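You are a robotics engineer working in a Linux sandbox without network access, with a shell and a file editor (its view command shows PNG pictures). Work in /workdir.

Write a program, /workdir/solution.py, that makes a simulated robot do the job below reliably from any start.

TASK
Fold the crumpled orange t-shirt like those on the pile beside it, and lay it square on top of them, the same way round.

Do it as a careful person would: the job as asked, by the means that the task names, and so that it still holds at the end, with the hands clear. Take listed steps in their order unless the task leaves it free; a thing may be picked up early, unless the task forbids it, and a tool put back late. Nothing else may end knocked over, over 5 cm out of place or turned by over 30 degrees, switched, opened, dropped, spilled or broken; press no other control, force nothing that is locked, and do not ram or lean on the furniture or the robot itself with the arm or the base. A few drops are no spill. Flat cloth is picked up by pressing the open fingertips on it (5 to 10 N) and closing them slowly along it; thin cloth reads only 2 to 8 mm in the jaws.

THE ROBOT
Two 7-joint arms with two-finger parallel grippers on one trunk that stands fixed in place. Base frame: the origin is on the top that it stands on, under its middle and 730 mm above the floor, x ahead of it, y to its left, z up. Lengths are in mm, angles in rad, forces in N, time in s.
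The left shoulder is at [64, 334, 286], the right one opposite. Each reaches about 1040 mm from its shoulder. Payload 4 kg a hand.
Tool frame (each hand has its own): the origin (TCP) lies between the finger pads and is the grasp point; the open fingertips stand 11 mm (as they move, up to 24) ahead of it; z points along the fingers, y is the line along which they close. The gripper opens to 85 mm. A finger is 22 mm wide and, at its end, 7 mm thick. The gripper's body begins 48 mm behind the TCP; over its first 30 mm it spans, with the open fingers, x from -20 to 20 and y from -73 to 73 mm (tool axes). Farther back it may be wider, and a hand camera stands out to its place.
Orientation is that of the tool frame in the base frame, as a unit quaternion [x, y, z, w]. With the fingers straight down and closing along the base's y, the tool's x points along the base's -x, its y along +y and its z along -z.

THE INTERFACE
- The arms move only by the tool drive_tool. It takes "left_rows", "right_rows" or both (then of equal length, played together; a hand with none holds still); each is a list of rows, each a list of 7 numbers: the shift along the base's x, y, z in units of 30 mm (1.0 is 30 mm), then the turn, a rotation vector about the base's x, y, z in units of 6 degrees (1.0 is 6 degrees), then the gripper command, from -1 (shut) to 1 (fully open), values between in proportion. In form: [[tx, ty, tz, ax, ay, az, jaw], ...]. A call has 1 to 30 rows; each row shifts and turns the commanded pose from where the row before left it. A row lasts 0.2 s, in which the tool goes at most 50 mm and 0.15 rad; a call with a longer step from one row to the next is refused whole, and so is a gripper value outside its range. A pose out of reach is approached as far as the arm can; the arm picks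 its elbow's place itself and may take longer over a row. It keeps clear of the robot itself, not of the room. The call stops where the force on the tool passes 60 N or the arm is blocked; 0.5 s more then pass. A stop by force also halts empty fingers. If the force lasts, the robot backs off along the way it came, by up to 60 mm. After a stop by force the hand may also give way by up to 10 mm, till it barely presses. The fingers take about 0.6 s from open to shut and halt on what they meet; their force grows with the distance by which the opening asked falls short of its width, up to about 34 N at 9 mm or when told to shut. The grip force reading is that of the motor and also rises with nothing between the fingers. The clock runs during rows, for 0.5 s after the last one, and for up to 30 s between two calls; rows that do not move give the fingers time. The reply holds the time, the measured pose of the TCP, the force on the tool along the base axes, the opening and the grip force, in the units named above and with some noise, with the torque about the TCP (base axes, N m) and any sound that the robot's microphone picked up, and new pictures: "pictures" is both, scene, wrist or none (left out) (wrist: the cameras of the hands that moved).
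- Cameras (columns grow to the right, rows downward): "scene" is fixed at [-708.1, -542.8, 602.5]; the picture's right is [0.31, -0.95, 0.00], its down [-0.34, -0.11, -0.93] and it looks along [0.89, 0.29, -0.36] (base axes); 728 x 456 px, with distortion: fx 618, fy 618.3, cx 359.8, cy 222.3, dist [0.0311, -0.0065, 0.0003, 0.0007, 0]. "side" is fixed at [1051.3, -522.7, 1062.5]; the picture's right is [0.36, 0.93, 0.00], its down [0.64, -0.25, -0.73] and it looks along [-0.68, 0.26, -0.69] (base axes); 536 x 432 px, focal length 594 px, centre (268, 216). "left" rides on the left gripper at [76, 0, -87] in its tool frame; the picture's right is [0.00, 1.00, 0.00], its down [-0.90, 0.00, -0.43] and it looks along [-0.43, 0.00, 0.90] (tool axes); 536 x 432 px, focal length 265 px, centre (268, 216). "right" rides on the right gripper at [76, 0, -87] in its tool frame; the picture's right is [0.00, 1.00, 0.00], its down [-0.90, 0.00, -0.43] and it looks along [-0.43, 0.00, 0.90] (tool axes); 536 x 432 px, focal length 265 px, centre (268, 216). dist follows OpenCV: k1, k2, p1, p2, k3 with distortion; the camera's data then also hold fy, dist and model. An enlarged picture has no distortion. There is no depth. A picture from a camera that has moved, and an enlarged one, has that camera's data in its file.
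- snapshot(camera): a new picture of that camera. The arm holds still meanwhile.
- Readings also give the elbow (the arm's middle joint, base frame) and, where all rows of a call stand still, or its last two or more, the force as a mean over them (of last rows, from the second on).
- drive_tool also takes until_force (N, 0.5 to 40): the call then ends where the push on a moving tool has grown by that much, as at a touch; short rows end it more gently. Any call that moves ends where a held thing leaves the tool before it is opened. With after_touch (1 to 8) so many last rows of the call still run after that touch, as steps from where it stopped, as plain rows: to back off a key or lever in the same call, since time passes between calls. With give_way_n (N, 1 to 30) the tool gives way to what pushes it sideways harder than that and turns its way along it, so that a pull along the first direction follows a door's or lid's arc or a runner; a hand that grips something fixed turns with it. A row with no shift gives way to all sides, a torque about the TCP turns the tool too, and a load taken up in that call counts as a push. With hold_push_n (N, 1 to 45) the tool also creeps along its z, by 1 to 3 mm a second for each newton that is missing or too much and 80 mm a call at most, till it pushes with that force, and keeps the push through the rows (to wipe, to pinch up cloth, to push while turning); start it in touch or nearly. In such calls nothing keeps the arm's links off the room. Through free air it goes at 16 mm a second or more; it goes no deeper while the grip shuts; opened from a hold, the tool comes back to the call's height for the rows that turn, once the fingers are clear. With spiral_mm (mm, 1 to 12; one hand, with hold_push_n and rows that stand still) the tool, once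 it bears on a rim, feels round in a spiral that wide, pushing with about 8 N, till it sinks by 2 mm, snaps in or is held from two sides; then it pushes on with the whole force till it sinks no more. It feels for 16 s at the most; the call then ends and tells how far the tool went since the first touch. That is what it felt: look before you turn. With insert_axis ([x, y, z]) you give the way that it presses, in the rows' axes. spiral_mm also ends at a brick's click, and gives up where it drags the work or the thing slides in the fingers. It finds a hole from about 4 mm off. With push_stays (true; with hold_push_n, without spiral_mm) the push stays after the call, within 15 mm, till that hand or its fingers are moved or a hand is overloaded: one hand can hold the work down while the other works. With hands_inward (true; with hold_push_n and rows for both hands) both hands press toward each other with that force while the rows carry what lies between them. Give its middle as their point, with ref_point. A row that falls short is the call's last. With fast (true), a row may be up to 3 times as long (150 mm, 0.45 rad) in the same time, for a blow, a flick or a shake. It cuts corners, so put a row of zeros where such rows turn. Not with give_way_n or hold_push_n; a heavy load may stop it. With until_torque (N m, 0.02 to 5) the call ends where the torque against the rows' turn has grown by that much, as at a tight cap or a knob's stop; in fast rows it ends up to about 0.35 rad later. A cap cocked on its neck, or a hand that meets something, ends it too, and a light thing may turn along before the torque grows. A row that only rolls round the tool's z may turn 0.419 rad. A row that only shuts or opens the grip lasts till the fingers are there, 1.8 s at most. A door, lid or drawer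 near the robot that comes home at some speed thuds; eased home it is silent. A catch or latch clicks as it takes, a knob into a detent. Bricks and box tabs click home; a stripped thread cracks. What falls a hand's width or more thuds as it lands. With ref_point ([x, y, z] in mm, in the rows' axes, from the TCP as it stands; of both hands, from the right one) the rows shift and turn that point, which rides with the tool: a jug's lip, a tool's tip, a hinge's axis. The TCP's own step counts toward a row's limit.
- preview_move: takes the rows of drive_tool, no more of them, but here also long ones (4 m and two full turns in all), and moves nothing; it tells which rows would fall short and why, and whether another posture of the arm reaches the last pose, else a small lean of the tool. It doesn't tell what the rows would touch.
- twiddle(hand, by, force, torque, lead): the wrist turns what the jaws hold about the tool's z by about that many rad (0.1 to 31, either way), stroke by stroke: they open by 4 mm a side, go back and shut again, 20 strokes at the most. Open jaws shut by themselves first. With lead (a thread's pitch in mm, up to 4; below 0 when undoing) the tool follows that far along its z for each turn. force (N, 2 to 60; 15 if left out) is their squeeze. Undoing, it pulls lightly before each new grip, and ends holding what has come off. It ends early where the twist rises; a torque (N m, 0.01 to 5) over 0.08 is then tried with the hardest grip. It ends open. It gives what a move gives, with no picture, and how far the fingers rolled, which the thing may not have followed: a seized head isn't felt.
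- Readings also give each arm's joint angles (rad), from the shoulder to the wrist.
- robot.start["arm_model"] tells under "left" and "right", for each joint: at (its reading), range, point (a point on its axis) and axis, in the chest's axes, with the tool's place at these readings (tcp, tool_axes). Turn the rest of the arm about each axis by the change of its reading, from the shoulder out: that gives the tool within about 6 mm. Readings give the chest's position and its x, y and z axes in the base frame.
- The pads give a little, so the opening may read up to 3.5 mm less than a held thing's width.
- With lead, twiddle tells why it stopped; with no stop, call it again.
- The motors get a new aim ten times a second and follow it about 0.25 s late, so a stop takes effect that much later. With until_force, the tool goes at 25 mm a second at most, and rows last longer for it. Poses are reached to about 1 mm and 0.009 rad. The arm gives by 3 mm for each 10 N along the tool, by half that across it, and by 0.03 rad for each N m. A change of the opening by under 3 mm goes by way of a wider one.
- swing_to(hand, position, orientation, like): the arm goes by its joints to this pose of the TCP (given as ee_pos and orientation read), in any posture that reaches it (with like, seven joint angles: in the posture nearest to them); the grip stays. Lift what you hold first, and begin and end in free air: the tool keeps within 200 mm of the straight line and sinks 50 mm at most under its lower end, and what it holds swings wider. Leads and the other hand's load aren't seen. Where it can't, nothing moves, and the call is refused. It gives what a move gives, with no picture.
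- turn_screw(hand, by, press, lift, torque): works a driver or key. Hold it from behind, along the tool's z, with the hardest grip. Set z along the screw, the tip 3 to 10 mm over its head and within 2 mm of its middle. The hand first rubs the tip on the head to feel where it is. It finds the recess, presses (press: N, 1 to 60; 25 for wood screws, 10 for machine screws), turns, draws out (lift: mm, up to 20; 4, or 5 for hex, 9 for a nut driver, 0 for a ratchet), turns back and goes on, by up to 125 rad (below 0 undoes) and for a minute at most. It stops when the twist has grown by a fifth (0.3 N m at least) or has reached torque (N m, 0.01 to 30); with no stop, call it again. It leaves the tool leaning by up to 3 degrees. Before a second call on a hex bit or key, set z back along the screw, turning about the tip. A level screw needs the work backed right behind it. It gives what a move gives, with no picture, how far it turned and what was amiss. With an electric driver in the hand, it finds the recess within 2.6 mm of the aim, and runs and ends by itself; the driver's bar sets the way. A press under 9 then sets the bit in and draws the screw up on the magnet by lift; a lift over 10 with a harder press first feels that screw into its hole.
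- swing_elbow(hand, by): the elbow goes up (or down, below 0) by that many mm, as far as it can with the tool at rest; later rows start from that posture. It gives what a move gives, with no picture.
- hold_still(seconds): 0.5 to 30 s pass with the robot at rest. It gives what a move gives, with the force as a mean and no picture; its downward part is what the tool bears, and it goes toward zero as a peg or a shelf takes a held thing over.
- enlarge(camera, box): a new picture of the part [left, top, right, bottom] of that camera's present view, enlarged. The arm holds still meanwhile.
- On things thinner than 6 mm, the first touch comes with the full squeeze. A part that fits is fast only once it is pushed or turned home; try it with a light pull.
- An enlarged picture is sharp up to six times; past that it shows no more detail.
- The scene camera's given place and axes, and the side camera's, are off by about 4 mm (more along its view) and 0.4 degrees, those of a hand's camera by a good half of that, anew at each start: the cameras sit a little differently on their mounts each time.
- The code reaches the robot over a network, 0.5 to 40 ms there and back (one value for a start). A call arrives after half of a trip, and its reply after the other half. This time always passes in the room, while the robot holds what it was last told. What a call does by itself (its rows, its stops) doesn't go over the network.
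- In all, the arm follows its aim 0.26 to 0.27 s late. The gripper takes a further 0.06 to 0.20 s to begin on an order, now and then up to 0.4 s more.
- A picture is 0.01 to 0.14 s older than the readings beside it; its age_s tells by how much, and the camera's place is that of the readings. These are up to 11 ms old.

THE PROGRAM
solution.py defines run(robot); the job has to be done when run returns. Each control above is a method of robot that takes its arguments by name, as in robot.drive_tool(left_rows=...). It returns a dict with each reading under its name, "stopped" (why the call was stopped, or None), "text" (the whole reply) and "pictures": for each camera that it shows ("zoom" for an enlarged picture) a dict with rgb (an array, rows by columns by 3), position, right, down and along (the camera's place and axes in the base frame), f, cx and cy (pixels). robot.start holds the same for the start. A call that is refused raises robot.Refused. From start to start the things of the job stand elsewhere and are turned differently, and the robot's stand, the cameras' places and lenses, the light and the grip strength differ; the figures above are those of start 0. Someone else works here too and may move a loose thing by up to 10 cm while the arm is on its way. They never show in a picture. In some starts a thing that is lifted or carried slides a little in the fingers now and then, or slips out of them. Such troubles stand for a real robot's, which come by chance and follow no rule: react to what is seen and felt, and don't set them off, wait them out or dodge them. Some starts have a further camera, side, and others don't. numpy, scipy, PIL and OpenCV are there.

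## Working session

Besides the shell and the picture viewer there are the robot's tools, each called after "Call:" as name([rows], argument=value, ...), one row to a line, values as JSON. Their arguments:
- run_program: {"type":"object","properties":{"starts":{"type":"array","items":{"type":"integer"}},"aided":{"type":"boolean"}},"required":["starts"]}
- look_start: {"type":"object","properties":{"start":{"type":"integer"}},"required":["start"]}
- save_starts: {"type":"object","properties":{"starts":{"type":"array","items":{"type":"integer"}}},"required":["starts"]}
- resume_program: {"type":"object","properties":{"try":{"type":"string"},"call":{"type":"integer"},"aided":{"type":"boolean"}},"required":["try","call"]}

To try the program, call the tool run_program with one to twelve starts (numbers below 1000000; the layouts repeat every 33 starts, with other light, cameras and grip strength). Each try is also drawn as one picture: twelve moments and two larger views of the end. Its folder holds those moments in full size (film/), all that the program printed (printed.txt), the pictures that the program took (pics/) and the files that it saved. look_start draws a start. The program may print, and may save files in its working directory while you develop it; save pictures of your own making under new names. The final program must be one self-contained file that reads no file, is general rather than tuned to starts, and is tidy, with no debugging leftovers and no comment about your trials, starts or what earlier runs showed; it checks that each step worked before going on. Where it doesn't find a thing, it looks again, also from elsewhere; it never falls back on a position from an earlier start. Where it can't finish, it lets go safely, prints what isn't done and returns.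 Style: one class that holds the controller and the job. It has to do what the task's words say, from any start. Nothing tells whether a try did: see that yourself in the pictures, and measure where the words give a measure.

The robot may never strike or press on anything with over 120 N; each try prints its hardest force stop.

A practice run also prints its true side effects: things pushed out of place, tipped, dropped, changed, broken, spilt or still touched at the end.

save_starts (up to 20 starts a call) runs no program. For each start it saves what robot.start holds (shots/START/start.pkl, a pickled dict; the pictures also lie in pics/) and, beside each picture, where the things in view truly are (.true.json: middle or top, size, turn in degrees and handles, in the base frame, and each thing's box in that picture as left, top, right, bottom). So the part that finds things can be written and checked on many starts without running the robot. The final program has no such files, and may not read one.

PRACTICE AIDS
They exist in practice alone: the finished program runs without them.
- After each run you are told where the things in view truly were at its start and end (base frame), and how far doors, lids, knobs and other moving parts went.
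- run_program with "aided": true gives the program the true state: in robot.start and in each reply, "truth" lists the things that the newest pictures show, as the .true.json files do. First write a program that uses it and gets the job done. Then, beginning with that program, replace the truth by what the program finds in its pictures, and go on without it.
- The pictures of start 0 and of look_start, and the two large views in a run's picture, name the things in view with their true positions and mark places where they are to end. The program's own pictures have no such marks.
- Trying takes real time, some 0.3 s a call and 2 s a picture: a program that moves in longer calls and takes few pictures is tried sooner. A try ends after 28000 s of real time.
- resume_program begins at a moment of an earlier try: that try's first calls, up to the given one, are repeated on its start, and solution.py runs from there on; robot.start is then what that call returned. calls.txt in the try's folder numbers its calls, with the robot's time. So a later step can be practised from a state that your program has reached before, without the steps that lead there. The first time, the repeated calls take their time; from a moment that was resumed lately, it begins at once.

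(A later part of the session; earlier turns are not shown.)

```bash
cd /workdir; ls; wc -l src/*; cat mk.sh fin.sh
```

```text
dev
fin.sh
mk.sh
old
pics
runs
shots
solution.py
src
start0
  320 src/a_geom.py
  224 src/b_sight.py
  135 src/c_motion.py
  505 src/d_job.py
  111 src/dev_log.py
 1295 total
#!/bin/sh
# mk.sh eN [starts...]: the starts get variants 0, 1, ... in this order
cd /workdir; e=$1; shift
cat src/a_geom.py src/b_sight.py src/c_motion.py src/d_job.py src/dev_log.py dev/$e.py > solution.py
python3 - "$@" <<'PY'
import sys,pickle
keys=[[*map(float,(s:=pickle.load(open(f'shots/{n}/start.pkl','rb')))['left_ee_pos']),*map(float,s['right_ee_pos'])] for n in sys.argv[1:]]
t=open('solution.py').read(); open('solution.py','w').write(t.replace('@KEYS@',repr(keys)))
PY
#!/bin/sh
cd /workdir
cat src/a_geom.py src/b_sight.py src/c_motion.py src/d_job.py > solution.py
printf '\n\ndef run(robot):\n    ShirtFolder(robot).run()\n' >> solution.py
python3 -m pyflakes solution.py 2>/dev/null; python3 -c "import ast;ast.parse(open('solution.py').read())"; wc solution.py
```

```bash
cd /workdir; cat src/d_job.py
```

```text
    # ---- gripping ----

    def pinch(self, grips, opening, others=None):
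        """Make sure from above that the cloth is still there, press the open fingertips on it, close them slowly and lift."""
        self.look({hand: grip + 70 * UP for hand, grip in grips.items()}, others)
        if not self.failed:
            self.check_unmoved(grips)
        empty, on_pile = list(grips), any(grip[2] > self.pile_top for grip in grips.values())
        for _ in range(3):
            self.jaw.update(dict.fromkeys(empty, opening))
            for height in (55, 35, 12, 0):
                self.step({hand: grip + height * UP for hand, grip in grips.items()})
            if on_pile:
                self.send()
            for share in np.linspace(0, 1, 9):
                self.jaw.update(dict.fromkeys(empty, opening * (1 - share)))
                self.step({hand: grips[hand] - share * UP + 0.005 * np.cos(8 * np.pi * share) * TWIST for hand in empty})
            if on_pile:
                self.send(grips, hold_push_n=8)
            else:
                self.send()
            for share in (0.06, 0.2, 0.5, 1):
                self.step({hand: grip + share * TEST_LIFT * UP for hand, grip in grips.items()})
            try:
                self.send()
            except RuntimeError:
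                self.take_bearings()
                if all(map(self.holds, grips)):
                    raise
            empty, opening = [hand for hand in grips if not self.holds(hand)], opening + 8
            if not empty:
                return
            self.jaw.update(dict.fromkeys(empty, opening))
            self.queue({hand: np.array([self.pose[hand], grip + TEST_LIFT * UP]) for hand, grip in grips.items()})
        self.release(grips)
        self.send()
        raise RuntimeError("the fingers do not get hold of the cloth")

    def holds(self, hand):
        return self.jaw[hand] == 0 and self.reply[hand + "_width"] > 1.2

    def check_hold(self, *hands):
        if not all(map(self.holds, hands)):
            raise RuntimeError("the cloth slipped out of the fingers")

    def release(self, hands, opening=24.0):
        """Open the fingers and draw the hands back along them."""
        self.step()
        self.jaw.update(dict.fromkeys(hands, opening))
        self.step()
        self.step()
        back = {hand: [*-60 * tool_axes(self.pose[hand])[2], 0, 0, 0] for hand in hands}
        self.queue({hand: np.array([self.pose[hand], self.pose[hand] + back[hand]]) for hand in hands}, 31.0, 0)

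    def drape(self, ways, pace, outcome):
        """Carry the cloth to its site and lay it down leg by leg. A site on the pile moves with the pile."""
        self.state = "loose"
        self.queue({hand: way[:TRANSIT + 1] for hand, way in ways.items()}, 65.0, 2)
        self.send(pictures="wrist")
        self.check_hold(*ways)
        self.state, self.pictures = outcome, [self.sorted_out(hand) for hand in HANDS]
        self.straighten()
        shift = self.follow_pile()
        if outcome == "laid" and shift.any():
            self.shift(HANDS, (*shift, 0))
            ways, self.shirt = {hand: way + [*shift, 0, 0, 0, 0] for hand, way in ways.items()}, self.shirt + shift
        ways = self.over_pile(ways)
        for first in range(TRANSIT, len(ways["left"]) - 1, LEG):
            self.queue({hand: way[first:first + LEG + 1] for hand, way in ways.items()}, pace)
            if len(self.rows["left"]) > 10:
                self.send()

    # ---- looking ----

    def look(self, poses, others=None):
        """Take the open hands to these poses and keep their pictures, with the robot itself masked out."""
        self.jaw.update(dict.fromkeys(poses, 85.0))
        self.travel({**(others or {}), **poses})
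        self.send(pictures="wrist")
        self.pictures = [self.sorted_out(hand) for hand in poses]
        self.straighten()
        return self.pictures

    def sorted_out(self, hand):
        picture = dict(self.reply["pictures"][hand])
        other = arm_shape(OTHER[hand], self.pose[OTHER[hand]])[0]
        robot = own_fingers(picture) | hidden(picture, other, ARM_RADII + 5)
        return {**picture, "materials": materials(picture) * ~robot[..., None], "light": tints(picture)[..., 2].copy()}

    def look_at(self, point, hand=None, **view):
        hand = hand or handier(point)
        return self.look({hand: vantage(hand, point, **view)}, {OTHER[hand]: self.aside(OTHER[hand])})

    def inside(self, points):
        """How far points lie inside the table's edge."""
        return sample(self.table + 1000, self.area, points) - 1000

    def off_pile(self, points):
        return beyond(points, self.pile, PACKET)

    def lowest(self, points):
        """How low a hand may let go of the cloth, for the pile's sake."""
        return self.pile_top + RELEASE_HEIGHT - 2 * np.maximum(self.off_pile(points) - 35, 0)

    def shirt_map(self, centre, reach, z=6.0):
        """Cells round a place at height z, the shirt on them, a field (1 on it, -1 off it, 0 unknown) and its print."""
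        cells = grid(centre, reach)
        cloth, bare, printed = cloth_map(self.pictures, cells, z)
        if z < self.pile_top:
            for picture, height in itertools.product(self.pictures, np.linspace(z, self.pile_top, 3)):
                eye = np.asarray(picture["position"])
                cloth &= self.off_pile(cells + (eye[:2] - cells) * (height - z) / (eye[2] - z)) > 14
        inside = self.inside(cells)
        cloth = biggest(cloth & (inside > -60))
        field = cloth * 1.0 - (bare & (inside > 0))
        self.known = cells, field, z
        return cells, cloth, field, printed

    def check_unmoved(self, grips):
        cells, field, z = self.known
        for grip in grips.values():
            near = length(cells - grip[:2]) < 60
            orange, wood, _ = np.any([layers(picture, cells[near][None], z) for picture in self.pictures], 0)[:, 0]
            agreement = (orange * 1.0 - wood) * field[near]
            if (agreement < 0).sum() > 0.3 * max((agreement != 0).sum(), 300):
                raise RuntimeError("the shirt has been moved")

    def follow_pile(self):
        """Where the last pictures show bare wood in the pile's place, find the pile anew. Tell how far it has gone."""
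        cells = grid(self.pile[:2], 300)
        cloth, bare, _ = cloth_map(self.pictures, cells, self.pile_top - 8)
        if bare[np.abs(self.off_pile(cells) + 20) < 10].mean() < 0.12:
            return np.zeros(2)
        frame, _ = fit_outline(cells, cloth * 1.0 - bare, OUTLINE, self.pile[2] + np.array([-0.1, 0, 0.1]))
        shift, self.pile = frame[:2] - self.pile[:2], np.array([*frame[:2], self.pile[2]])
        return shift

    def see_pile(self, place):
        """Look at the print on the pile from two sides, which tells its frame and its height. Tell whether it is there."""
        hand, cells, sightings = handier(place), grid(place, 260), []
        for views, side in enumerate((-80, 80, 0)):
            picture, = self.look_at(place + side * heading(azimuth(hand, place) + np.pi / 2), hand, z=330.0, ahead=80.0)
            cloth, _, printed = cloth_map([picture], cells, self.pile_top)
            frame, match = find_print(cells, printed)
            off = beyond(cells, frame, PACKET)
            if match > 0.25 and cloth[off < -10].mean() > 0.8 and cloth[np.abs(off - 45) < 15].mean() < 0.5:
                sightings.append((picture["position"], [*placed([WORDS], frame)[0], self.pile_top]))
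            if len(sightings) == 2:
                break
            if len(sightings) < views:
                return False
        *words, top = crossing(*np.swapaxes(sightings, 0, 1))
        self.pile_top += 0.6 * (top - self.pile_top)
        self.pile = np.array([*placed([-WORDS], (*words, frame[2]))[0], frame[2]])
        return True

    def survey(self):
        """Find the table, the pile and the shirt, looking in more directions until all are seen."""
        seen, cells = [], grid((300, 0), 900, 5.0)
        for hand in HANDS:
            self.swing(hand, outlook(hand, -0.45 * np.sign(SHOULDER[hand][1]), 260.0, 0.5, 500.0))
        for turn, radius, lean in ((-0.45, 260.0, 0.5), (0.45, 300.0, 0.6), (1.2, 240.0, 0.3), (-1.55, 160.0, 0.22)):
            seen += self.look({hand: outlook(hand, turn * np.sign(SHOULDER[hand][1]), radius, lean, 500.0) for hand in HANDS})
            self.table = depth_inside(table_map(seen, self.area), 5.0)
            cloth, _, printed = cloth_map(seen, cells, 30.0)
            labels, count = ndimage.label(ndimage.binary_opening(cloth & (self.inside(cells) > -150), iterations=5))
            heaps = sorted((labels == label for label in range(1, count + 1)), key=lambda heap: -heap.sum())[:3]
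            heaps = [heap for heap in heaps if heap.sum() > 500]
            if len(heaps) > 1 and turn != -0.45:
                break
        for heap in sorted(heaps, key=lambda heap: -(printed & heap).sum()):
            if self.see_pile(cells[heap].mean(0)):
                break
        else:
            raise RuntimeError("the pile is not to be seen")
        self.pictures = seen = seen + self.pictures
        cells, cloth, _, _ = self.shirt_map((300, 0), 900, 15.0)
        if cloth.sum() < 1500:
            raise RuntimeError("the shirt is not to be seen")
        self.shirt = cells[cloth].mean(0)
        seen += self.look_at(self.shirt, ahead=60.0)
        self.table = depth_inside(table_map(seen, self.area, (self.off_pile(self.area) < 15) | cloth[::2, ::2], 120.0), 5.0)
        self.plan()

    # ---- planning ----

    def slack(self, poses):
        """The arms' margins, also to the pile and to whatever may stand beside the table, away from the pile."""
        found = [margins(poses)]
        for hand, pose in poses.items() if self.pile is not None else ():
            centres, radii = arm_shape(hand, pose)[0][..., 4:, :], ARM_RADII[4:]
            xy, above = centres[..., :2], centres[..., 2] - radii
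            inside, off = self.inside(xy) - radii, self.off_pile(xy) - radii
            beside = np.minimum(np.maximum(inside + 40, above - 220), np.maximum(inside + 130, above - 430))
            found += [np.maximum(beside, np.minimum(280 - off, above)), np.maximum(off, 3 * (above - self.pile_top - 8))]
        return joined(found)

    def strain(self, frames, moment):
        """What it costs the arms to be at this moment in each of the frames; a z of 0 stands for a pinch."""
        poses, aims, costs = {}, {}, 0
        for hand, (across, along, z, turn, tilt) in moment.items():
            xy, tipped = np.moveaxis(placed([(across, along), np.add((across, along), tilt)], frames), 1, 0)
            yaw = facing(hand, xy, frames[:, 2] + turn, 2.6)
            costs += lack(xy[:, :1], min(80, self.pile[0] - 200) if z else 80)
            if z:
                poses[hand] = posed(hand, xy, np.maximum(z, self.lowest(xy)), yaw)
                costs += 1500 * length(poses[hand][:, 4:]) ** 2
                poses[hand][:, 4:] += tipped - xy
            else:
                aims[hand] = xy, yaw
        grips = pinch_poses(aims)
        return costs + sum(6000 * length(grip[:, 4:]) ** 2 for grip in grips.values()) + lack(self.slack({**poses, **grips}), 40)

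    def site(self, cloth, overhang, stages, near):
        """The cost and the best frame for a step with these moments, if possible near another frame.

        cloth: the points that the shirt covers, each of which may pass the edge of the free table by its overhang.
        """
        trunk = trunk_distance(np.dstack([self.area, np.full(self.table.shape, 50)]))
        free = np.minimum.reduce([self.table, np.maximum(self.off_pile(self.area) - 15, -30), 2 * trunk]) + 1000

        def best_of(frames):
            room = sample(free, self.area, placed(cloth, frames)) - 1000
            costs = (80 * lack(room + overhang, 0) + 2 * (np.maximum(20 - room, 0) ** 2).sum(-1)) / len(cloth)
            turn = np.abs(wrap(frames[:, 2] - near[2]))
            costs += 400 * turn ** 2 + 6000 * np.maximum(turn - 1.3, 0) ** 2 + 0.004 * length(frames[:, :2] - near[:2]) ** 2
            for moment, count in zip(stages, itertools.chain((4000, 1500), itertools.repeat(700))):
                keep = np.argsort(costs)[:count]
                frames, costs = frames[keep], costs[keep] + self.strain(frames[keep], moment)
            return costs.min(), frames[np.argmin(costs)]

        origins = self.area[::7, ::7][(self.table[::7, ::7] > -10) & (self.area[::7, ::7, 0] > 40) & (length(self.area[::7, ::7]) < 750)]
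        cost, frame = best_of(np.array([(*xy, angle) for xy in origins for angle in np.arange(-np.pi, np.pi, 0.2)]))
        for step in (12.0, 4.0):
            cost, frame = best_of(frame + np.array(list(itertools.product(range(-3, 4), repeat=3))) * step * [1, 1, 0.005])
        return cost, frame

    def plan(self):
        """Choose where on the table each step takes place, from the last one back to the first."""
        def last_cost(option):
            return sum(self.strain(self.pile[None], moment)[0] for moment in moments(*option, SIDE_STEPS[[0, 1, -1]] + self.pile_top * np.array([0, 1, 0])))

        pinch = [(0, 0, 0)]
        lasts = sorted(itertools.product(ORDERS, map(side_holds, SIDES)), key=last_cost)[:2]
        cloth = covering(HALVED)
        overhangs = [np.interp(cloth[:, 0] * np.sign(holds[0, 0]), (-215, -130, -95, 135, 215), (28, 24, -15, -15, 40)) for _, holds in lasts]
        for hands in ORDERS:
            stages = moments(hands, SHOULDER_HOLDS, HALVING_STEPS[[-1, 2, 0]], np.pi / 2)
            sites = [self.site(cloth, overhang, moments(*last, pinch) + stages, self.pile) for last, overhang in zip(lasts, overhangs)]
            self.halvings[hands] = min(((cost + last_cost(last), frame) for (cost, frame), last in zip(sites, lasts)), key=lambda site: site[0])

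        cloth = covering(np.vstack([(175, -290), (250, -9), SHOULDERS[1:]]))
        overhang = np.minimum(60, 0.7 * length(cloth - np.clip(cloth, SHOULDER_HOLDS[1], SHOULDER_HOLDS[0])) - 45)
        trail, level = covering(TRAIL), (0, 0)
        for hem, top in ORDERS:
            sites = []
            for hands, (later, halving) in self.halvings.items():
                stages = moments(hands, SHOULDER_HOLDS, pinch, np.pi / 2) + moments((hem, top), DIAGONAL_HOLDS, blend(*DIAGONAL_STEPS, (1, 0, 0.5)))
                cost, frame = self.site(cloth, overhang, stages, halving)
                sites.append((later + cost, frame))
            cost, diagonal = min(sites, key=lambda site: site[0])
            ends = placed(DIAGONAL_HOLDS, diagonal)
            stages = [{hem: (-25, 50, 0, 0, level), top: (*TRAIL_END, 0, level)}, {hem: (25, 50, 0, 0, level)}, {top: (*TRAIL_START, 0, level)}]
            more, frame = self.site(trail, 0.15 * trail[:, 1] - 40, stages, np.array([*ends[0], bearing(ends[1] - ends[0])]))
            self.openings[top] = cost + more, frame, diagonal

    def over_pile(self, ways):
        return {hand: way + np.maximum(self.lowest(way[:, :2]) - way[:, 2], 0)[:, None] * UP for hand, way in ways.items()}

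    def smoothed(self, ways):
        """The ways of a carry, with the hands' lean and the course of the transit eased."""
        steps = np.arange(len(ways["left"]))
        leans = np.eye(12).reshape(12, 2, 1, 6)[[4, 5, 10, 11]] * NUDGE * np.ones((len(steps), 1))
        shifts = np.eye(2, 6)[:, None, None] * np.sin(np.pi * np.minimum(steps / TRANSIT, 1))[:, None] * np.ones((2, 1, 1))
        return eased(self.over_pile(ways), np.concatenate([leans, shifts]), lambda tried: lack(self.slack(tried), 30), np.arange(0.5, 6))

    def leant(self, ways):
        """The ways of a carry, with each hand in turn leaning as far as it takes to reach round the robot's own parts."""
        found, leans = {}, np.pad(grid((0, 0), 1.4, 0.2), ((0, 0), (0, 0), (4, 0)))
        for hand in 2 * list(ways):
            poses = {**{other: way[:, None, None] for other, way in found.items()}, hand: ways[hand][:, None, None] + leans}
            course = cheapest(lack(self.slack(poses), 30) + 300 * length(leans) ** 2 + 1e5 * np.maximum(length(poses[hand][..., 4:]) - 1.3, 0))
            found[hand] = ways[hand].copy()
            found[hand][1:, 4:] += 0.2 * ndimage.gaussian_filter1d(course, 1.5, axis=0)[1:]
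        return found

    def carry_cost(self, ways):
        slack = self.slack(ways)
        strains = [500 * (way[:, 4:] ** 2).mean() + 20 * ((way[:, 3] - azimuth(hand, way)) ** 2).mean() for hand, way in ways.items()]
        return lack(slack, 30).mean() + sum(strains)

    # ---- the job ----

    def trail_yaw(self, top):
        """The yaw with which a hand lays the trail; it is undone by TRAIL_TWIST on the way to the diagonal."""
        _, trail, diagonal = self.openings[top]
        hem, tip = placed(DIAGONAL_HOLDS, diagonal)
        return grip_yaw(top, trail[:2], trail[2] + TRAIL_TWIST, tip, wrap(bearing(tip - hem) - trail[2]) - TRAIL_TWIST)

    def pick_up(self, cells, cloth, field, printed, face):
        """Take the shirt by a sleeve that lies flat or a corner that is known, else by the tip that sticks out most, away from the print.

        The sleeve of the diagonal's hold comes first, since it brings the chest on top; its side depends on the face.
        """
        points, level = cells[cloth & (self.off_pile(cells) > 30)], 0.0
        for side in (face, -face):
            frame, score = fit_outline(cells, field, side_holds(side, SLEEVE), TURNS)
            if score > 0.76 and (side != face or self.corner is None):
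                self.corner = placed(SLEEVE[3:4] * (side, 1), frame)[0]
        if len(points) < 200:
            hold, outward, level = self.pile[:2], self.pile[2], self.pile_top + 12
        else:
            middle = blend(self.shirt, np.vstack([self.shirt, cells[printed]]).mean(0), 0.3)
            away = length(points - middle) + 3 * np.minimum(self.inside(points) - 10, 0)
            if self.corner is not None:
                away -= 3 * np.maximum(length(points - self.corner) - 40, 0)
            hold, outward = tip_hold(cells[cloth], points[np.argmax(away)], 16.0)

        def grip(hand):
            yaw = outward + self.trail_yaw(hand) - self.openings[hand][1][2] - TRAIL_TWIST
            return pinch_pose(hand, hold, azimuth(hand, hold) + np.clip(wrap(yaw - azimuth(hand, hold)), -2.75, 2.75), level)

        top = min(HANDS, key=lambda hand: self.openings[hand][0] + 10 * lack(self.slack({hand: grip(hand)}), 25) + 6000 * length(grip(hand)[4:]) ** 2)
        self.corner = None
        self.pinch({top: grip(top)}, 40.0, {OTHER[top]: self.aside(OTHER[top])})

    def put_down(self, hand):
        """Let the shirt hang free from one hand and lay it down in a line, so that its lowest corner can be taken next."""
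        stages = [{hand: (*place, 0, (0, 0))} for place in (REST_END, (0, 60, 0), REST_START)]
        here, (_, site) = self.pose[hand][:3], self.site(covering(TRAIL), -50, stages, self.openings[hand][1])
        start, end = placed([REST_START[:2], REST_END[:2]], site)
        self.travel({OTHER[hand]: self.aside(OTHER[hand])})
        self.follow(hand, [[*blend(here[:2], start, 0.3), max(here[2], 450)], [*start, REST_START[2]]], azimuth(hand, start), 65.0, 2)
        self.shirt, self.corner, self.state = (start + end) / 2, start, "trailed"
        self.send()
        self.follow(hand, [[*end, REST_END[2]]], azimuth(hand, end))
        self.release([hand], 40.0)
        self.send()

    def spread(self, top):
        """Let the shirt hang from one hand, trail it, take its lowest corner too and lay it down stretched between both.

        Every second go keeps hold of that corner for the next one, unless the shoulders have come to lie open.
        """
        hem, (_, trail, diagonal), yaw = OTHER[top], self.openings[top], self.trail_yaw(top)
        here, (start, end) = self.pose[top][:3], placed([TRAIL_START[:2], TRAIL_END[:2]], trail)
        centre = self.shirt if here[2] < 150 else here[:2]
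        self.follow(top, [[*blend(here[:2], centre, 0.6), max(220, here[2])], [*blend(centre, start, 0.4), max(480, here[2])],
                          [*start, TRAIL_START[2]]], yaw, 80.0, 2)
        self.shirt, self.state, self.spreads = start, "loose", self.spreads + 1
        self.send()
        self.check_hold(top)
        self.step()
        self.follow(top, [[*end, TRAIL_END[2]]], yaw)
        self.look({hem: vantage(hem, placed([(0, 60)], trail)[0], 280.0, 70.0)})
        self.check_hold(top)

        cells, cloth, _, _ = self.shirt_map(placed([(0, 100)], trail)[0], 260)
        points = cells[cloth]
        along = local(points, trail)[:, 1]
        if (along < 170).sum() < 100:
            self.put_down(top)
            return
        hold, outward = tip_hold(points[along < along.min() + 150], points[np.argmin(along)], 32.0)
        keys = bar_keys(diagonal, DIAGONAL_HOLDS, DIAGONAL_STEPS, 34 + 0.85 * max(along.min() - 45, 0))
        angle, ends = keys[0][3], placed(DIAGONAL_HOLDS, diagonal)
        turn = wrap(angle - outward - np.pi)
        hem_yaw = grip_yaw(hem, hold, outward, ends[0], turn)
        self.pinch({hem: pinch_pose(hem, hold, hem_yaw)}, 38.0)
        turns = {hem: hem_yaw + turn - angle, top: yaw - TRAIL_TWIST - angle + wrap(angle - trail[2])}
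        self.shirt, self.corner = placed([(0, 30)], diagonal)[0], ends[0]
        self.drape(self.smoothed(bar_ways({hem: self.pose[hem], top: self.pose[top]}, keys[:1], keys[1:], turns)), 48.0, "loose")
        if self.spreads % 2 == 0:
            self.release([top])
            self.look({top: vantage(top, self.shirt)})
            cells, _, field, _ = self.shirt_map(self.shirt, 380)
            if fit_outline(cells, field, SHOULDERS, diagonal[2] + np.arange(-0.65, 0.7, 0.13))[1] < LIES_OPEN:
                return
        self.release([hand for hand in HANDS if not self.jaw[hand]])
        self.send()

    def refold(self, options, steps, level, turn, opening, outcome):
        """Pinch two holds with the hands turned so far from their line, lift the shirt and lay it down by the steps.

        options: the hands, the places where they pinch, which holds of the shirt those are, the frame to lay it in, its cost.
        """
        tries = []
        for (hands, places, holds, frame, cost), flips in itertools.product(options, itertools.product((0, np.pi), repeat=2)):
            keys, angle = bar_keys(frame, holds, steps, 5.0), bearing(places[1] - places[0])
            grips = pinch_poses({hand: (place, facing(hand, place, angle + flip + turn, np.pi))
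                                 for hand, place, flip in zip(hands, places, flips)}, level)
            rise = [*blend(places.mean(0), self.shirt, 0.6), keys[0][2] - 20, angle, keys[0][4], 0]
            ways = bar_ways({hand: grip + TEST_LIFT * UP for hand, grip in grips.items()}, [rise, keys[0]], keys[1:])
            crossed = max(grips["right"][1] - grips["left"][1], 0)
            tries.append((0.2 * (cost + lack(self.slack(grips), 25) + 2 * crossed), self.over_pile(ways), grips, frame))
        for prepare in (dict, self.leant):
            ranked = [(cost + 0.05 * self.carry_cost(ways := prepare(plain)), ways, grips, frame) for cost, plain, grips, frame in tries]
            best = [(cost, self.smoothed(ways), grips, frame) for cost, ways, grips, frame in sorted(ranked, key=lambda tried: tried[0])[:3]]
            _, ways, grips, frame = min(best, key=lambda tried: tried[0] + self.carry_cost(tried[1]))
            if clearance(ways).min() > -10:
                break
        self.pinch(grips, opening)
        self.shirt, self.corner = frame[:2], None
        self.drape(ways, 30.0, outcome)
        self.release(HANDS)
        self.send()

    def halve(self, frame):
        """Lift the shirt by its shoulders and lay it to and fro, so that its lower half ends under its chest."""
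        places = placed(SHOULDER_HOLDS, frame)
        options = [(hands, places, SHOULDER_HOLDS, site, cost) for hands, (cost, site) in self.halvings.items()]
        self.refold(options, HALVING_STEPS, 0.0, np.pi / 2, 38.0, "halved")

    def lay_on_pile(self, frame, level):
        """Lift the halved shirt by one side's fold and lay it to and fro on the pile, so that both sides end underneath.

        Where it lies on the pile already, it is taken farther in, to keep the fingers off the pile's edge.
        Where it rides up on the pile, it looks narrower than it is.
        """
        inset, self.lays = 20.0 * bool(level), self.lays + 1
        shrink = 0 if level else np.interp(self.off_pile(frame[:2]), (135, 180), (18, 0))
        fold, collar = np.mean([extent(self.halved, across) for across in (-60, 60)], 0)
        goal = np.array([*placed([(0, 4 - (fold + collar) / 2)], self.pile)[0], self.pile[2]])
        options = []
        for hands, side in itertools.product(ORDERS, SIDES):
            holds = SIDE_HOLDS + [(-inset, extent(self.halved, side * 90)[0] + PACKET[1] + inset / 2), (-inset, 0)]
            options.append((hands, placed(side_holds(side, holds - (shrink, 0)), frame), side_holds(side, holds), goal, 0))
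        steps = SIDE_STEPS + (0, self.pile_top, 0) + np.outer([1, 0.7, 0.3, 0, 0], (inset, -inset, 0))
        self.refold(options, steps, level, 0.0, 44.0, "laid")

    def lies_square(self, frame, points):
        """Whether the packet is square on the pile; each new try is judged a little more leniently."""
        errors = self.off_pile(points).max() / 34, abs(local(frame[:2], self.pile)[0]) / 30, abs(wrap(frame[2] - self.pile[2])) / 0.17
        return max(errors) < 0.8 + 0.2 * self.lays

    def advance(self):
        """See how the shirt lies and take the step that comes next. Tell whether the job is done."""
        for hand in filter(self.holds, HANDS):
            self.spread(hand)
            return False
        if not self.openings:
            self.survey()
        else:
            self.look_at(self.shirt, **({"z": 330.0, "ahead": 60.0} if self.off_pile(self.shirt) < 0 else {}))
        level = self.pile_top + 12 if self.off_pile(self.shirt) < 0 else 0.0
        cells, cloth, field, printed = self.shirt_map(self.shirt, 380, level + 6)
        if cloth.sum() < 1500:
            self.openings = {}
            raise RuntimeError("the shirt is not where it was")
        points = cells[cloth]
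        self.shirt = points[np.argmin(length(points - points.mean(0)))]
        printed &= ndimage.binary_dilation(cloth, iterations=8)
        frame, match = find_print(cells, printed)
        if self.state == "laid" and match > 0.25 and self.off_pile(points).max() < 70:
            if self.lies_square(frame, points):
                return True
            self.lay_on_pile(frame, level)
        elif self.state == "halved" and match > 0.25 and is_halved(cells, field, frame):
            self.halved = local(points, frame)
            self.lay_on_pile(frame, level)
        else:
            frame, score = fit_outline(cells, field, SHOULDERS, TURNS)
            face = 1 if (length(cells[printed] - frame[:2]) < 130).sum() > 40 else -1
            if self.state != "trailed" and not level and score > LIES_OPEN:
                if face > 0:
                    self.halve(frame)
                    return False
                self.corner = placed(SLEEVE[3:4], frame)[0]
            self.pick_up(cells, cloth, field, printed, face)
        return False

    def recover(self, keep):
        """After a step has failed, leave the shirt in one hand at most, or put it down, and take the free hands aside."""
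        self.call("hold_still", seconds=0.5)
        self.take_bearings()
        aloft = [hand for hand in HANDS if self.holds(hand) and self.pose[hand][2] > self.pile_top + 90]
        keepers = sorted(aloft, key=lambda hand: self.openings[hand][0])[:1]
        for hand in sorted(HANDS, key=lambda hand: (hand in keepers, -self.pose[hand][2])):
            if hand in keepers and keep:
                break
            try:
                if hand in keepers:
                    self.put_down(hand)
                self.release([hand], 40.0)
                self.travel({hand: self.aside(hand)})
                self.send()
            except (RuntimeError, self.robot.Refused):
                self.take_bearings()
                self.call("drive_tool", **{hand + "_rows": [[0, 0, 0, 0, 0, 0, 0]]})
                self.take_bearings()
                self.swing(hand, self.aside(hand))
        self.straighten()

    def run(self):
        for _ in range(MOST_STEPS):
            try:
                if self.advance():
                    return
                self.failed = False
            except (RuntimeError, ValueError, self.robot.Refused) as trouble:
                print("Going on from a new look:", trouble)
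                self.recover(keep=not self.failed)
                self.failed = True
        self.recover(keep=False)
        print("Not done: the shirt does not lie folded and square on the pile.")
```

```bash
cd /workdir; cat src/a_geom.py
```

```text
"""Spread a crumpled t-shirt, fold it like those on the pile and lay it on top of them."""
import contextlib
import itertools

import cv2
import numpy as np
from scipy import ndimage, optimize
from scipy.spatial.transform import Rotation

# A hand's pose is [x, y, z, yaw, lean x, lean y]: with no lean the fingers point down, the tool's x
# (the camera's side) points along yaw, and the lean tips the fingers that many rad toward x and y.
HANDS = ("left", "right")
ORDERS, SIDES = (HANDS, HANDS[::-1]), (1, -1)
OTHER = {"left": "right", "right": "left"}
SHOULDER = {"left": np.array([60.0, 330.0, 286.0]), "right": np.array([60.0, -330.0, 286.0])}
UPPER_ARM, FOREARM, HAND_LENGTH = 421.0, 314.0, 310.0
PINCH_HEIGHT, RELEASE_HEIGHT, TEST_LIFT, CAMERA_PITCH = 21.0, 33.0, 55.0, 0.445
UP, TWIST = np.eye(6)[2:4]
# The fixed parts of the robot as capsules (end, end, radius): mast, head, mast plate, arm columns.
TRUNK = [((0, 0, 90), (-160, 0, 800), 24), ((-120, -70, 850), (-120, 70, 850), 75), ((-80, 0, 60), (50, 0, 60), 50),
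         ((60, 330, 0), (60, 330, 280), 60), ((60, -330, 0), (60, -330, 280), 60)]
ARM_RADII = np.array([50, 55, 45, 45, 50, 48, 48, 45, 36, 36, 28, 22], float)
NUDGE = np.array([1, 1, 1, 1 / 150, 1 / 250, 1 / 250])
# The way of two hands that carry the cloth has so many steps to its site, and so many in each leg there.
TRANSIT, LEG = 24, 10


def wrap(angle):
    return (angle + np.pi) % (2 * np.pi) - np.pi


def heading(angle):
    return np.stack([np.cos(angle), np.sin(angle)], -1)


def bearing(vector):
    return np.arctan2(vector[..., 1], vector[..., 0])


def length(vector):
    return np.sqrt((vector * vector).sum(-1))


def blend(a, b, share):
    """Points between a and b, one row for each share."""
    return np.asarray(a, float) + np.multiply.outer(share, np.asarray(b, float) - a)


def placed(points, frame):
    """Points (across, along) of a frame [x, y, angle], whose 'along' points toward its angle."""
    points, frame = np.asarray(points, float), np.asarray(frame, float)[..., None, :]
    return frame[..., :2] + points[..., :1] * heading(frame[..., 2] - np.pi / 2) + points[..., 1:] * heading(frame[..., 2])


def local(points, frame):
    """The inverse of placed, for one frame."""
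    return (np.asarray(points, float) - frame[:2]) @ heading(frame[2] - np.array([np.pi / 2, 0])).T


def lack(margin, wanted):
    """A cost that grows with what the margins lack."""
    return (np.maximum(wanted - margin, 0) ** 2 + 10 * np.maximum(wanted - 30 - margin, 0) ** 2).sum(-1)


def tool_axes(pose):
    yaw, lx, ly = pose[..., 3], pose[..., 4], pose[..., 5]
    lean = np.hypot(lx, ly)
    sine, versine = np.sinc(lean / np.pi), -0.5 * np.sinc(lean / (2 * np.pi)) ** 2
    share = np.cos(yaw) * lx + np.sin(yaw) * ly
    x = np.stack([np.cos(yaw) + share * versine * lx, np.sin(yaw) + share * versine * ly, share * sine], -1)
    z = np.stack([lx * sine, ly * sine, -np.cos(lean)], -1)
    return x, np.cross(z, x), z


def rotation(pose):
    return Rotation.from_matrix(np.stack(tool_axes(pose), -1))


def azimuth(hand, point):
    """The direction of a point from the arm's column; the cut lies on the arm's outer rear side."""
    side = np.sign(SHOULDER[hand][1])
    return wrap(bearing(point[..., :2] - SHOULDER[hand][:2]) + 0.6 * side) - 0.6 * side


def elbow_angles(out, up):
    """For a wrist so far out and up from the shoulder: its distance and the two links' elevations."""
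    span = np.hypot(out, up)
    d = np.clip(span, 120.0, UPPER_ARM + FOREARM - 0.1)
    rise = np.arctan2(up, out)
    upper = rise + np.arccos((UPPER_ARM ** 2 + d * d - FOREARM ** 2) / (2 * UPPER_ARM * d))
    fore = rise - np.arccos((FOREARM ** 2 + d * d - UPPER_ARM ** 2) / (2 * FOREARM * d))
    return span, upper, fore


def lean_table():
    """The least outward lean with which the hand reaches each (radius, height), on a 20 mm grid."""
    radius, height, lean = np.meshgrid(np.arange(0, 1100, 20.0), np.arange(0, 1000, 20.0),
                                       np.linspace(-0.7, 1.7, 97), indexing="ij")
    out = radius - HAND_LENGTH * np.sin(lean)
    span, upper, fore = elbow_angles(out, height + HAND_LENGTH * np.cos(lean) - SHOULDER["left"][2])
    slack = np.minimum.reduce([690 - span, span - 280, 300 * (1.86 - np.abs(fore + np.pi / 2 - lean)), out - 90, 100 * (1.75 - upper)])
    best = np.argmax(np.minimum(slack, 0) - np.abs(lean), -1)
    return ndimage.gaussian_filter(lean[0, 0][best], 0.8, mode="nearest")


LEAN_TABLE = lean_table()


def reach_lean(hand, point):
    radius = length(point[..., :2] - SHOULDER[hand][:2])
    lean = ndimage.map_coordinates(LEAN_TABLE, [radius.ravel() / 20, point[..., 2].ravel() / 20], order=1, mode="nearest")
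    return lean.reshape(radius.shape)[..., None] * heading(azimuth(hand, point))


def posed(hand, xy, z, yaw=None):
    """The pose at a place that leans no more than it has to; without a yaw the camera faces outward."""
    xy = np.asarray(xy, float)
    point = np.concatenate([xy, np.broadcast_to(z, xy.shape[:-1])[..., None]], -1)
    yaw = azimuth(hand, point) if yaw is None else np.broadcast_to(yaw, xy.shape[:-1])
    return np.concatenate([point, np.asarray(yaw)[..., None], reach_lean(hand, point)], -1)


def facing(hand, xy, yaw, limit=np.pi / 2):
    """A yaw, or its opposite where it would twist the wrist beyond the limit."""
    outward = azimuth(hand, np.asarray(xy, float))
    twist = wrap(yaw - outward)
    return outward + twist - np.pi * np.sign(twist) * (np.abs(twist) > limit)


def grip_yaw(hand, xy, yaw, later, turn):
    """A yaw or its opposite, whichever suits the wrist both here and, after a turn, at a later place."""
    middle = (azimuth(hand, xy) + azimuth(hand, later) - turn) / 2
    return middle + wrap(2 * (yaw - middle)) / 2


def pinch_pose(hand, xy, yaw, top=0.0, partner=None):
    """The pose with both fingertips pressed on a level surface, so the hand may lean only along its yaw.

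    It gives way to a partner whose wrist leans toward it, or whose camera would meet its own.
    """
    pose = posed(hand, xy, top + PINCH_HEIGHT, yaw)
    ahead = heading(pose[..., 3])
    share = (pose[..., 4:] * ahead).sum(-1)
    lean = length(pose[..., 4:]) ** 2 * share / (share ** 2 + 1e-3)
    if partner is not None:
        apart = heading(bearing(pose - partner))
        outward, toward = (apart * ahead).sum(-1), (apart * heading(partner[..., 3])).sum(-1)
        crowded = np.maximum(1.25 - length((pose - partner)[..., :2]) / 190, 0) * (toward - outward > 1.8)
        lean += np.minimum((partner[..., 4:] * apart).sum(-1) + 0.05 - crowded, 0) * outward
    lean = np.clip(lean, -0.5, 0.5)[..., None]
    rise = PINCH_HEIGHT * (np.cos(lean) - 1) + 9 * np.abs(np.sin(lean))
    return np.concatenate([pose[..., :2] - 10 * lean * ahead, pose[..., 2:3] + rise, pose[..., 3:4], lean * ahead], -1)


def pinch_poses(aims, top=0.0):
    """The same for one hand or both, each with its place and its yaw."""
    alone = {hand: pinch_pose(hand, *aim, top) for hand, aim in aims.items()}
    return {hand: pinch_pose(hand, *aim, top, alone.get(OTHER[hand])) for hand, aim in aims.items()}


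def arm_shape(hand, pose):
    """The centres of the spheres that cover the arm, elbow up, and the slack in its joints (about mm)."""
    x, y, z = tool_axes(pose)
    tcp, shoulder = pose[..., :3], SHOULDER[hand]
    wrist = tcp - HAND_LENGTH * z
    out, turn = length(wrist[..., :2] - shoulder[:2]), azimuth(hand, wrist)
    span, upper, _ = elbow_angles(out, wrist[..., 2] - shoulder[2])
    elbow = shoulder + UPPER_ARM * np.concatenate([np.cos(upper)[..., None] * heading(turn), np.sin(upper)[..., None]], -1)
    fore = wrist - elbow
    bend = np.arccos(np.clip((fore * z).sum(-1) / length(fore), -1, 1))
    slack = [728 - span, np.minimum(1.5 * (span - 248), 130 * (2.08 - upper)), 300 * (2.02 - bend), out - 45,
             300 * (3.15 - np.abs(turn)), 150 * (2.95 - np.abs(pose[..., 3] - turn))]
    centres = [(shoulder + 2 * elbow) / 3, elbow, elbow + fore / 3, wrist - fore / 3, wrist, tcp - 225 * z, tcp - 145 * z,
               tcp - 160 * z + 55 * x, tcp - 75 * z + 30 * y, tcp - 75 * z - 30 * y, tcp - 87 * z + 76 * x, tcp - 10 * z]
    return np.stack(centres, -2), np.stack(slack, -1)


def trunk_distance(points):
    nearest = np.inf
    for a, b, radius in TRUNK:
        offset, axis = points - a, np.subtract(b, a, dtype=float)
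        along = np.clip(offset @ axis / (axis @ axis), 0, 1)
        nearest = np.minimum(nearest, length(offset - along[..., None] * axis) - radius)
    return nearest


def joined(parts):
    shape = np.broadcast_shapes(*(part.shape[:-1] for part in parts))
    return np.concatenate([np.broadcast_to(part, shape + part.shape[-1:]) for part in parts], -1)


def margins(poses):
    """How far (mm) one arm or both are from each joint limit, from the trunk and from each other."""
    found, spheres = [], []
    for hand, pose in poses.items():
        centres, slack = arm_shape(hand, pose)
        found += [slack, trunk_distance(centres) - ARM_RADII]
        spheres.append(centres)
    if len(spheres) == 2:
        found.append((length(spheres[0][..., None, :] - spheres[1][..., None, :, :]) - ARM_RADII).min(-1) - ARM_RADII)
    return joined(found)


def clearance(poses):
    return margins(poses).min(-1)


def led(hand, points, start, end, share):
    """A path through the points whose yaw and lean pass from those of start to those of end."""
    lean = reach_lean(hand, points)
    lean += blend(start[4:] - reach_lean(hand, start[:3]), end[4:] - reach_lean(hand, end[:3]), share)
    return np.column_stack([points, blend(start[3], end[3], share), lean])


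def swung(hand, start, end):
    """A first guess at a way: round the arm's column, and drawn in where it has to pass the mast."""
    base, ends, share = SHOULDER[hand][:2], np.array([start, end]), np.linspace(0, 1, 31)
    first, last = azimuth(hand, ends)
    turn, radius, z = blend(first, last, share), blend(*length(ends[:, :2] - base), share), blend(start[2], end[2], share)
    mast = -2.0 * np.sign(base[1])
    if (first - mast) * (last - mast) < 0:
        middle = np.clip((mast - first) / (last - first), 0.35, 0.65)
        turn = np.interp(share, [0, middle, 1], [first, mast, last])
        pull = np.interp(share, [0, middle - 0.12, middle + 0.12, 1], [0, 1, 1, 0])
        radius += pull * (185 - radius)
        z += pull * (np.clip(z, 330, 590) - z)
    way = led(hand, np.column_stack([base + radius[:, None] * heading(turn), z]), start, end, share)
    way[:, 3] = turn + blend(start[3] - first, end[3] - last, share)
    return way


def eased(ways, modes, harm, orders):
    """Bend the hands' ways by smooth waves of these orders, in each of the modes, so that they come to least harm."""
    lines = np.array(list(ways.values()))
    waves = np.sin(np.pi * np.outer(orders, np.linspace(0, 1, lines.shape[1]))) / np.maximum(orders, 1)[:, None]
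    stiffness, nudges = np.tile(1 + 0.1 * orders ** 2, len(modes)), np.concatenate([0 * modes[:1], modes])

    def bent(bends):
        return lines + ((bends.reshape(len(modes), -1) @ waves)[:, None, :, None] * modes).sum(0)

    def cost(bends):
        harms = 10 * harm(dict(zip(ways, np.moveaxis(bent(bends) + nudges, 1, 0))))
        return harms[0].sum() + stiffness @ bends ** 2, ((harms[1:] - harms[0]) @ waves.T).ravel() + 2 * stiffness * bends

    best = optimize.minimize(cost, 0 * stiffness, jac=True, method="L-BFGS-B", options={"maxfun": 45, "ftol": 2e-3})
    return dict(zip(ways, bent(best.x)))


def cheapest(costs):
    """The cheapest course through a stack of square grids, from the middle of the first and by one cell at a time."""
    cells, course = grid((0, 0), len(costs[0]) // 2, 1).reshape(-1, 2), [np.zeros(2)]
    for index in range(len(costs) - 1, 0, -1):
        costs[index - 1] += ndimage.minimum_filter(costs[index], 3, mode="nearest")
    for cost in costs[1:]:
        course.append(cells[np.argmin(np.where(length(cells - course[-1]) < 1.5, cost.ravel(), np.inf))])
    return np.array(course)


def cleared(starts, ways, slack, floor=0.0):
    """The ways, bent so as to gain slack and, between their ends, to keep above floor; and their least margin."""
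    def harm(tried):
        total = lack(slack({**starts, **tried}), 30)
        for hand, way in ways.items():
            climb = np.linspace(0, 2500, len(way))
            lowest = np.minimum(floor, np.minimum(way[0, 2] + climb, way[-1, 2] + climb[::-1]))
            total += 2 * np.maximum(lowest - tried[hand][..., 2], 0) ** 2
        return total

    ways = eased(ways, np.eye(6 * len(ways)).reshape(-1, len(ways), 1, 6) * NUDGE, harm, np.arange(1, 8))
    return ways, clearance({**starts, **ways}).min()


def vantage(hand, target, z=385.0, ahead=130.0):
    """A pose from which the hand's camera looks down on a place, so far ahead of the picture's middle."""
    turn, far, height = azimuth(hand, target), length(target - SHOULDER[hand][:2]), z + 110
    radius = np.clip(far - ahead - 30, 195 + 0.41 * far, 680)
    return outlook(hand, turn, radius, CAMERA_PITCH + np.arctan2(far - radius - 45, height) - np.arctan2(ahead, height), z)


def handier(point):
    """The hand that looks at a place with more ease; neither likes to reach past the mast."""
    def trouble(hand):
        way = swung(hand, outlook(hand, 0.0, 450.0, 0.3, 500.0), vantage(hand, point))
        return abs(length(point - SHOULDER[hand][:2]) - 480) + 10 * max(20 - clearance({hand: way}).min(), 0)

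    return min(HANDS, key=trouble)


def outlook(hand, turn, radius, lean, z):
    """A pose so far from the arm's column, from which its camera looks out along turn."""
    return np.array([*SHOULDER[hand][:2] + radius * heading(turn), z, turn, *lean * heading(turn)])


def bar_keys(frame, holds, steps, sag):
    """Keys [x, y, z, angle, span, tilt] for a bar between two holds, from steps (to its right, up, tilt to its left)."""
    first, second = placed(holds, frame)
    angle = bearing(second - first)
    return [[*(first + second) / 2 + aside * heading(angle - np.pi / 2), z, angle, length(second - first) - sag, tilt]
            for aside, z, tilt in steps]


def bar_ways(starts, transit, keys, turns=None):
    """The ways of two hands that carry a bar through the keys of the transit and then the others.

    Each hand keeps its turn to the bar, or takes the one given on the way to the first key.
    """
    first, second = starts.values()
    keys = np.array([[*(first + second)[:3] / 2, bearing(second - first), length((second - first)[:2]), 0], *transit, *keys])
    keys[:, 3] = np.unwrap(keys[::-1, 3])[::-1]
    marks = np.interp(np.arange(TRANSIT + 1 + LEG * (len(keys) - len(transit) - 1)),
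                      [0, TRANSIT, TRANSIT + 10 * LEG], [0, len(transit), len(transit) + 10])
    bar = np.column_stack([np.interp(marks, np.arange(len(keys)), part) for part in keys.T])
    share, ways = np.minimum(marks, 1), {}
    for (hand, start), side in zip(starts.items(), (-0.5, 0.5)):
        points = bar[:, :3] + side * np.column_stack([bar[:, 4:5] * heading(bar[:, 3]), (1 - share) * (second - first)[2]])
        ways[hand] = led(hand, points, start, posed(hand, points[-1, :2], points[-1, 2]), share)
        ways[hand][:, 4:] += bar[:, 5:] * heading(bar[:, 3] + np.pi / 2)
        turn = start[3] - bar[0, 3]
        ways[hand][:, 3] = bar[:, 3] + blend(turn, turns[hand] if turns else turn, share)
    return ways
```

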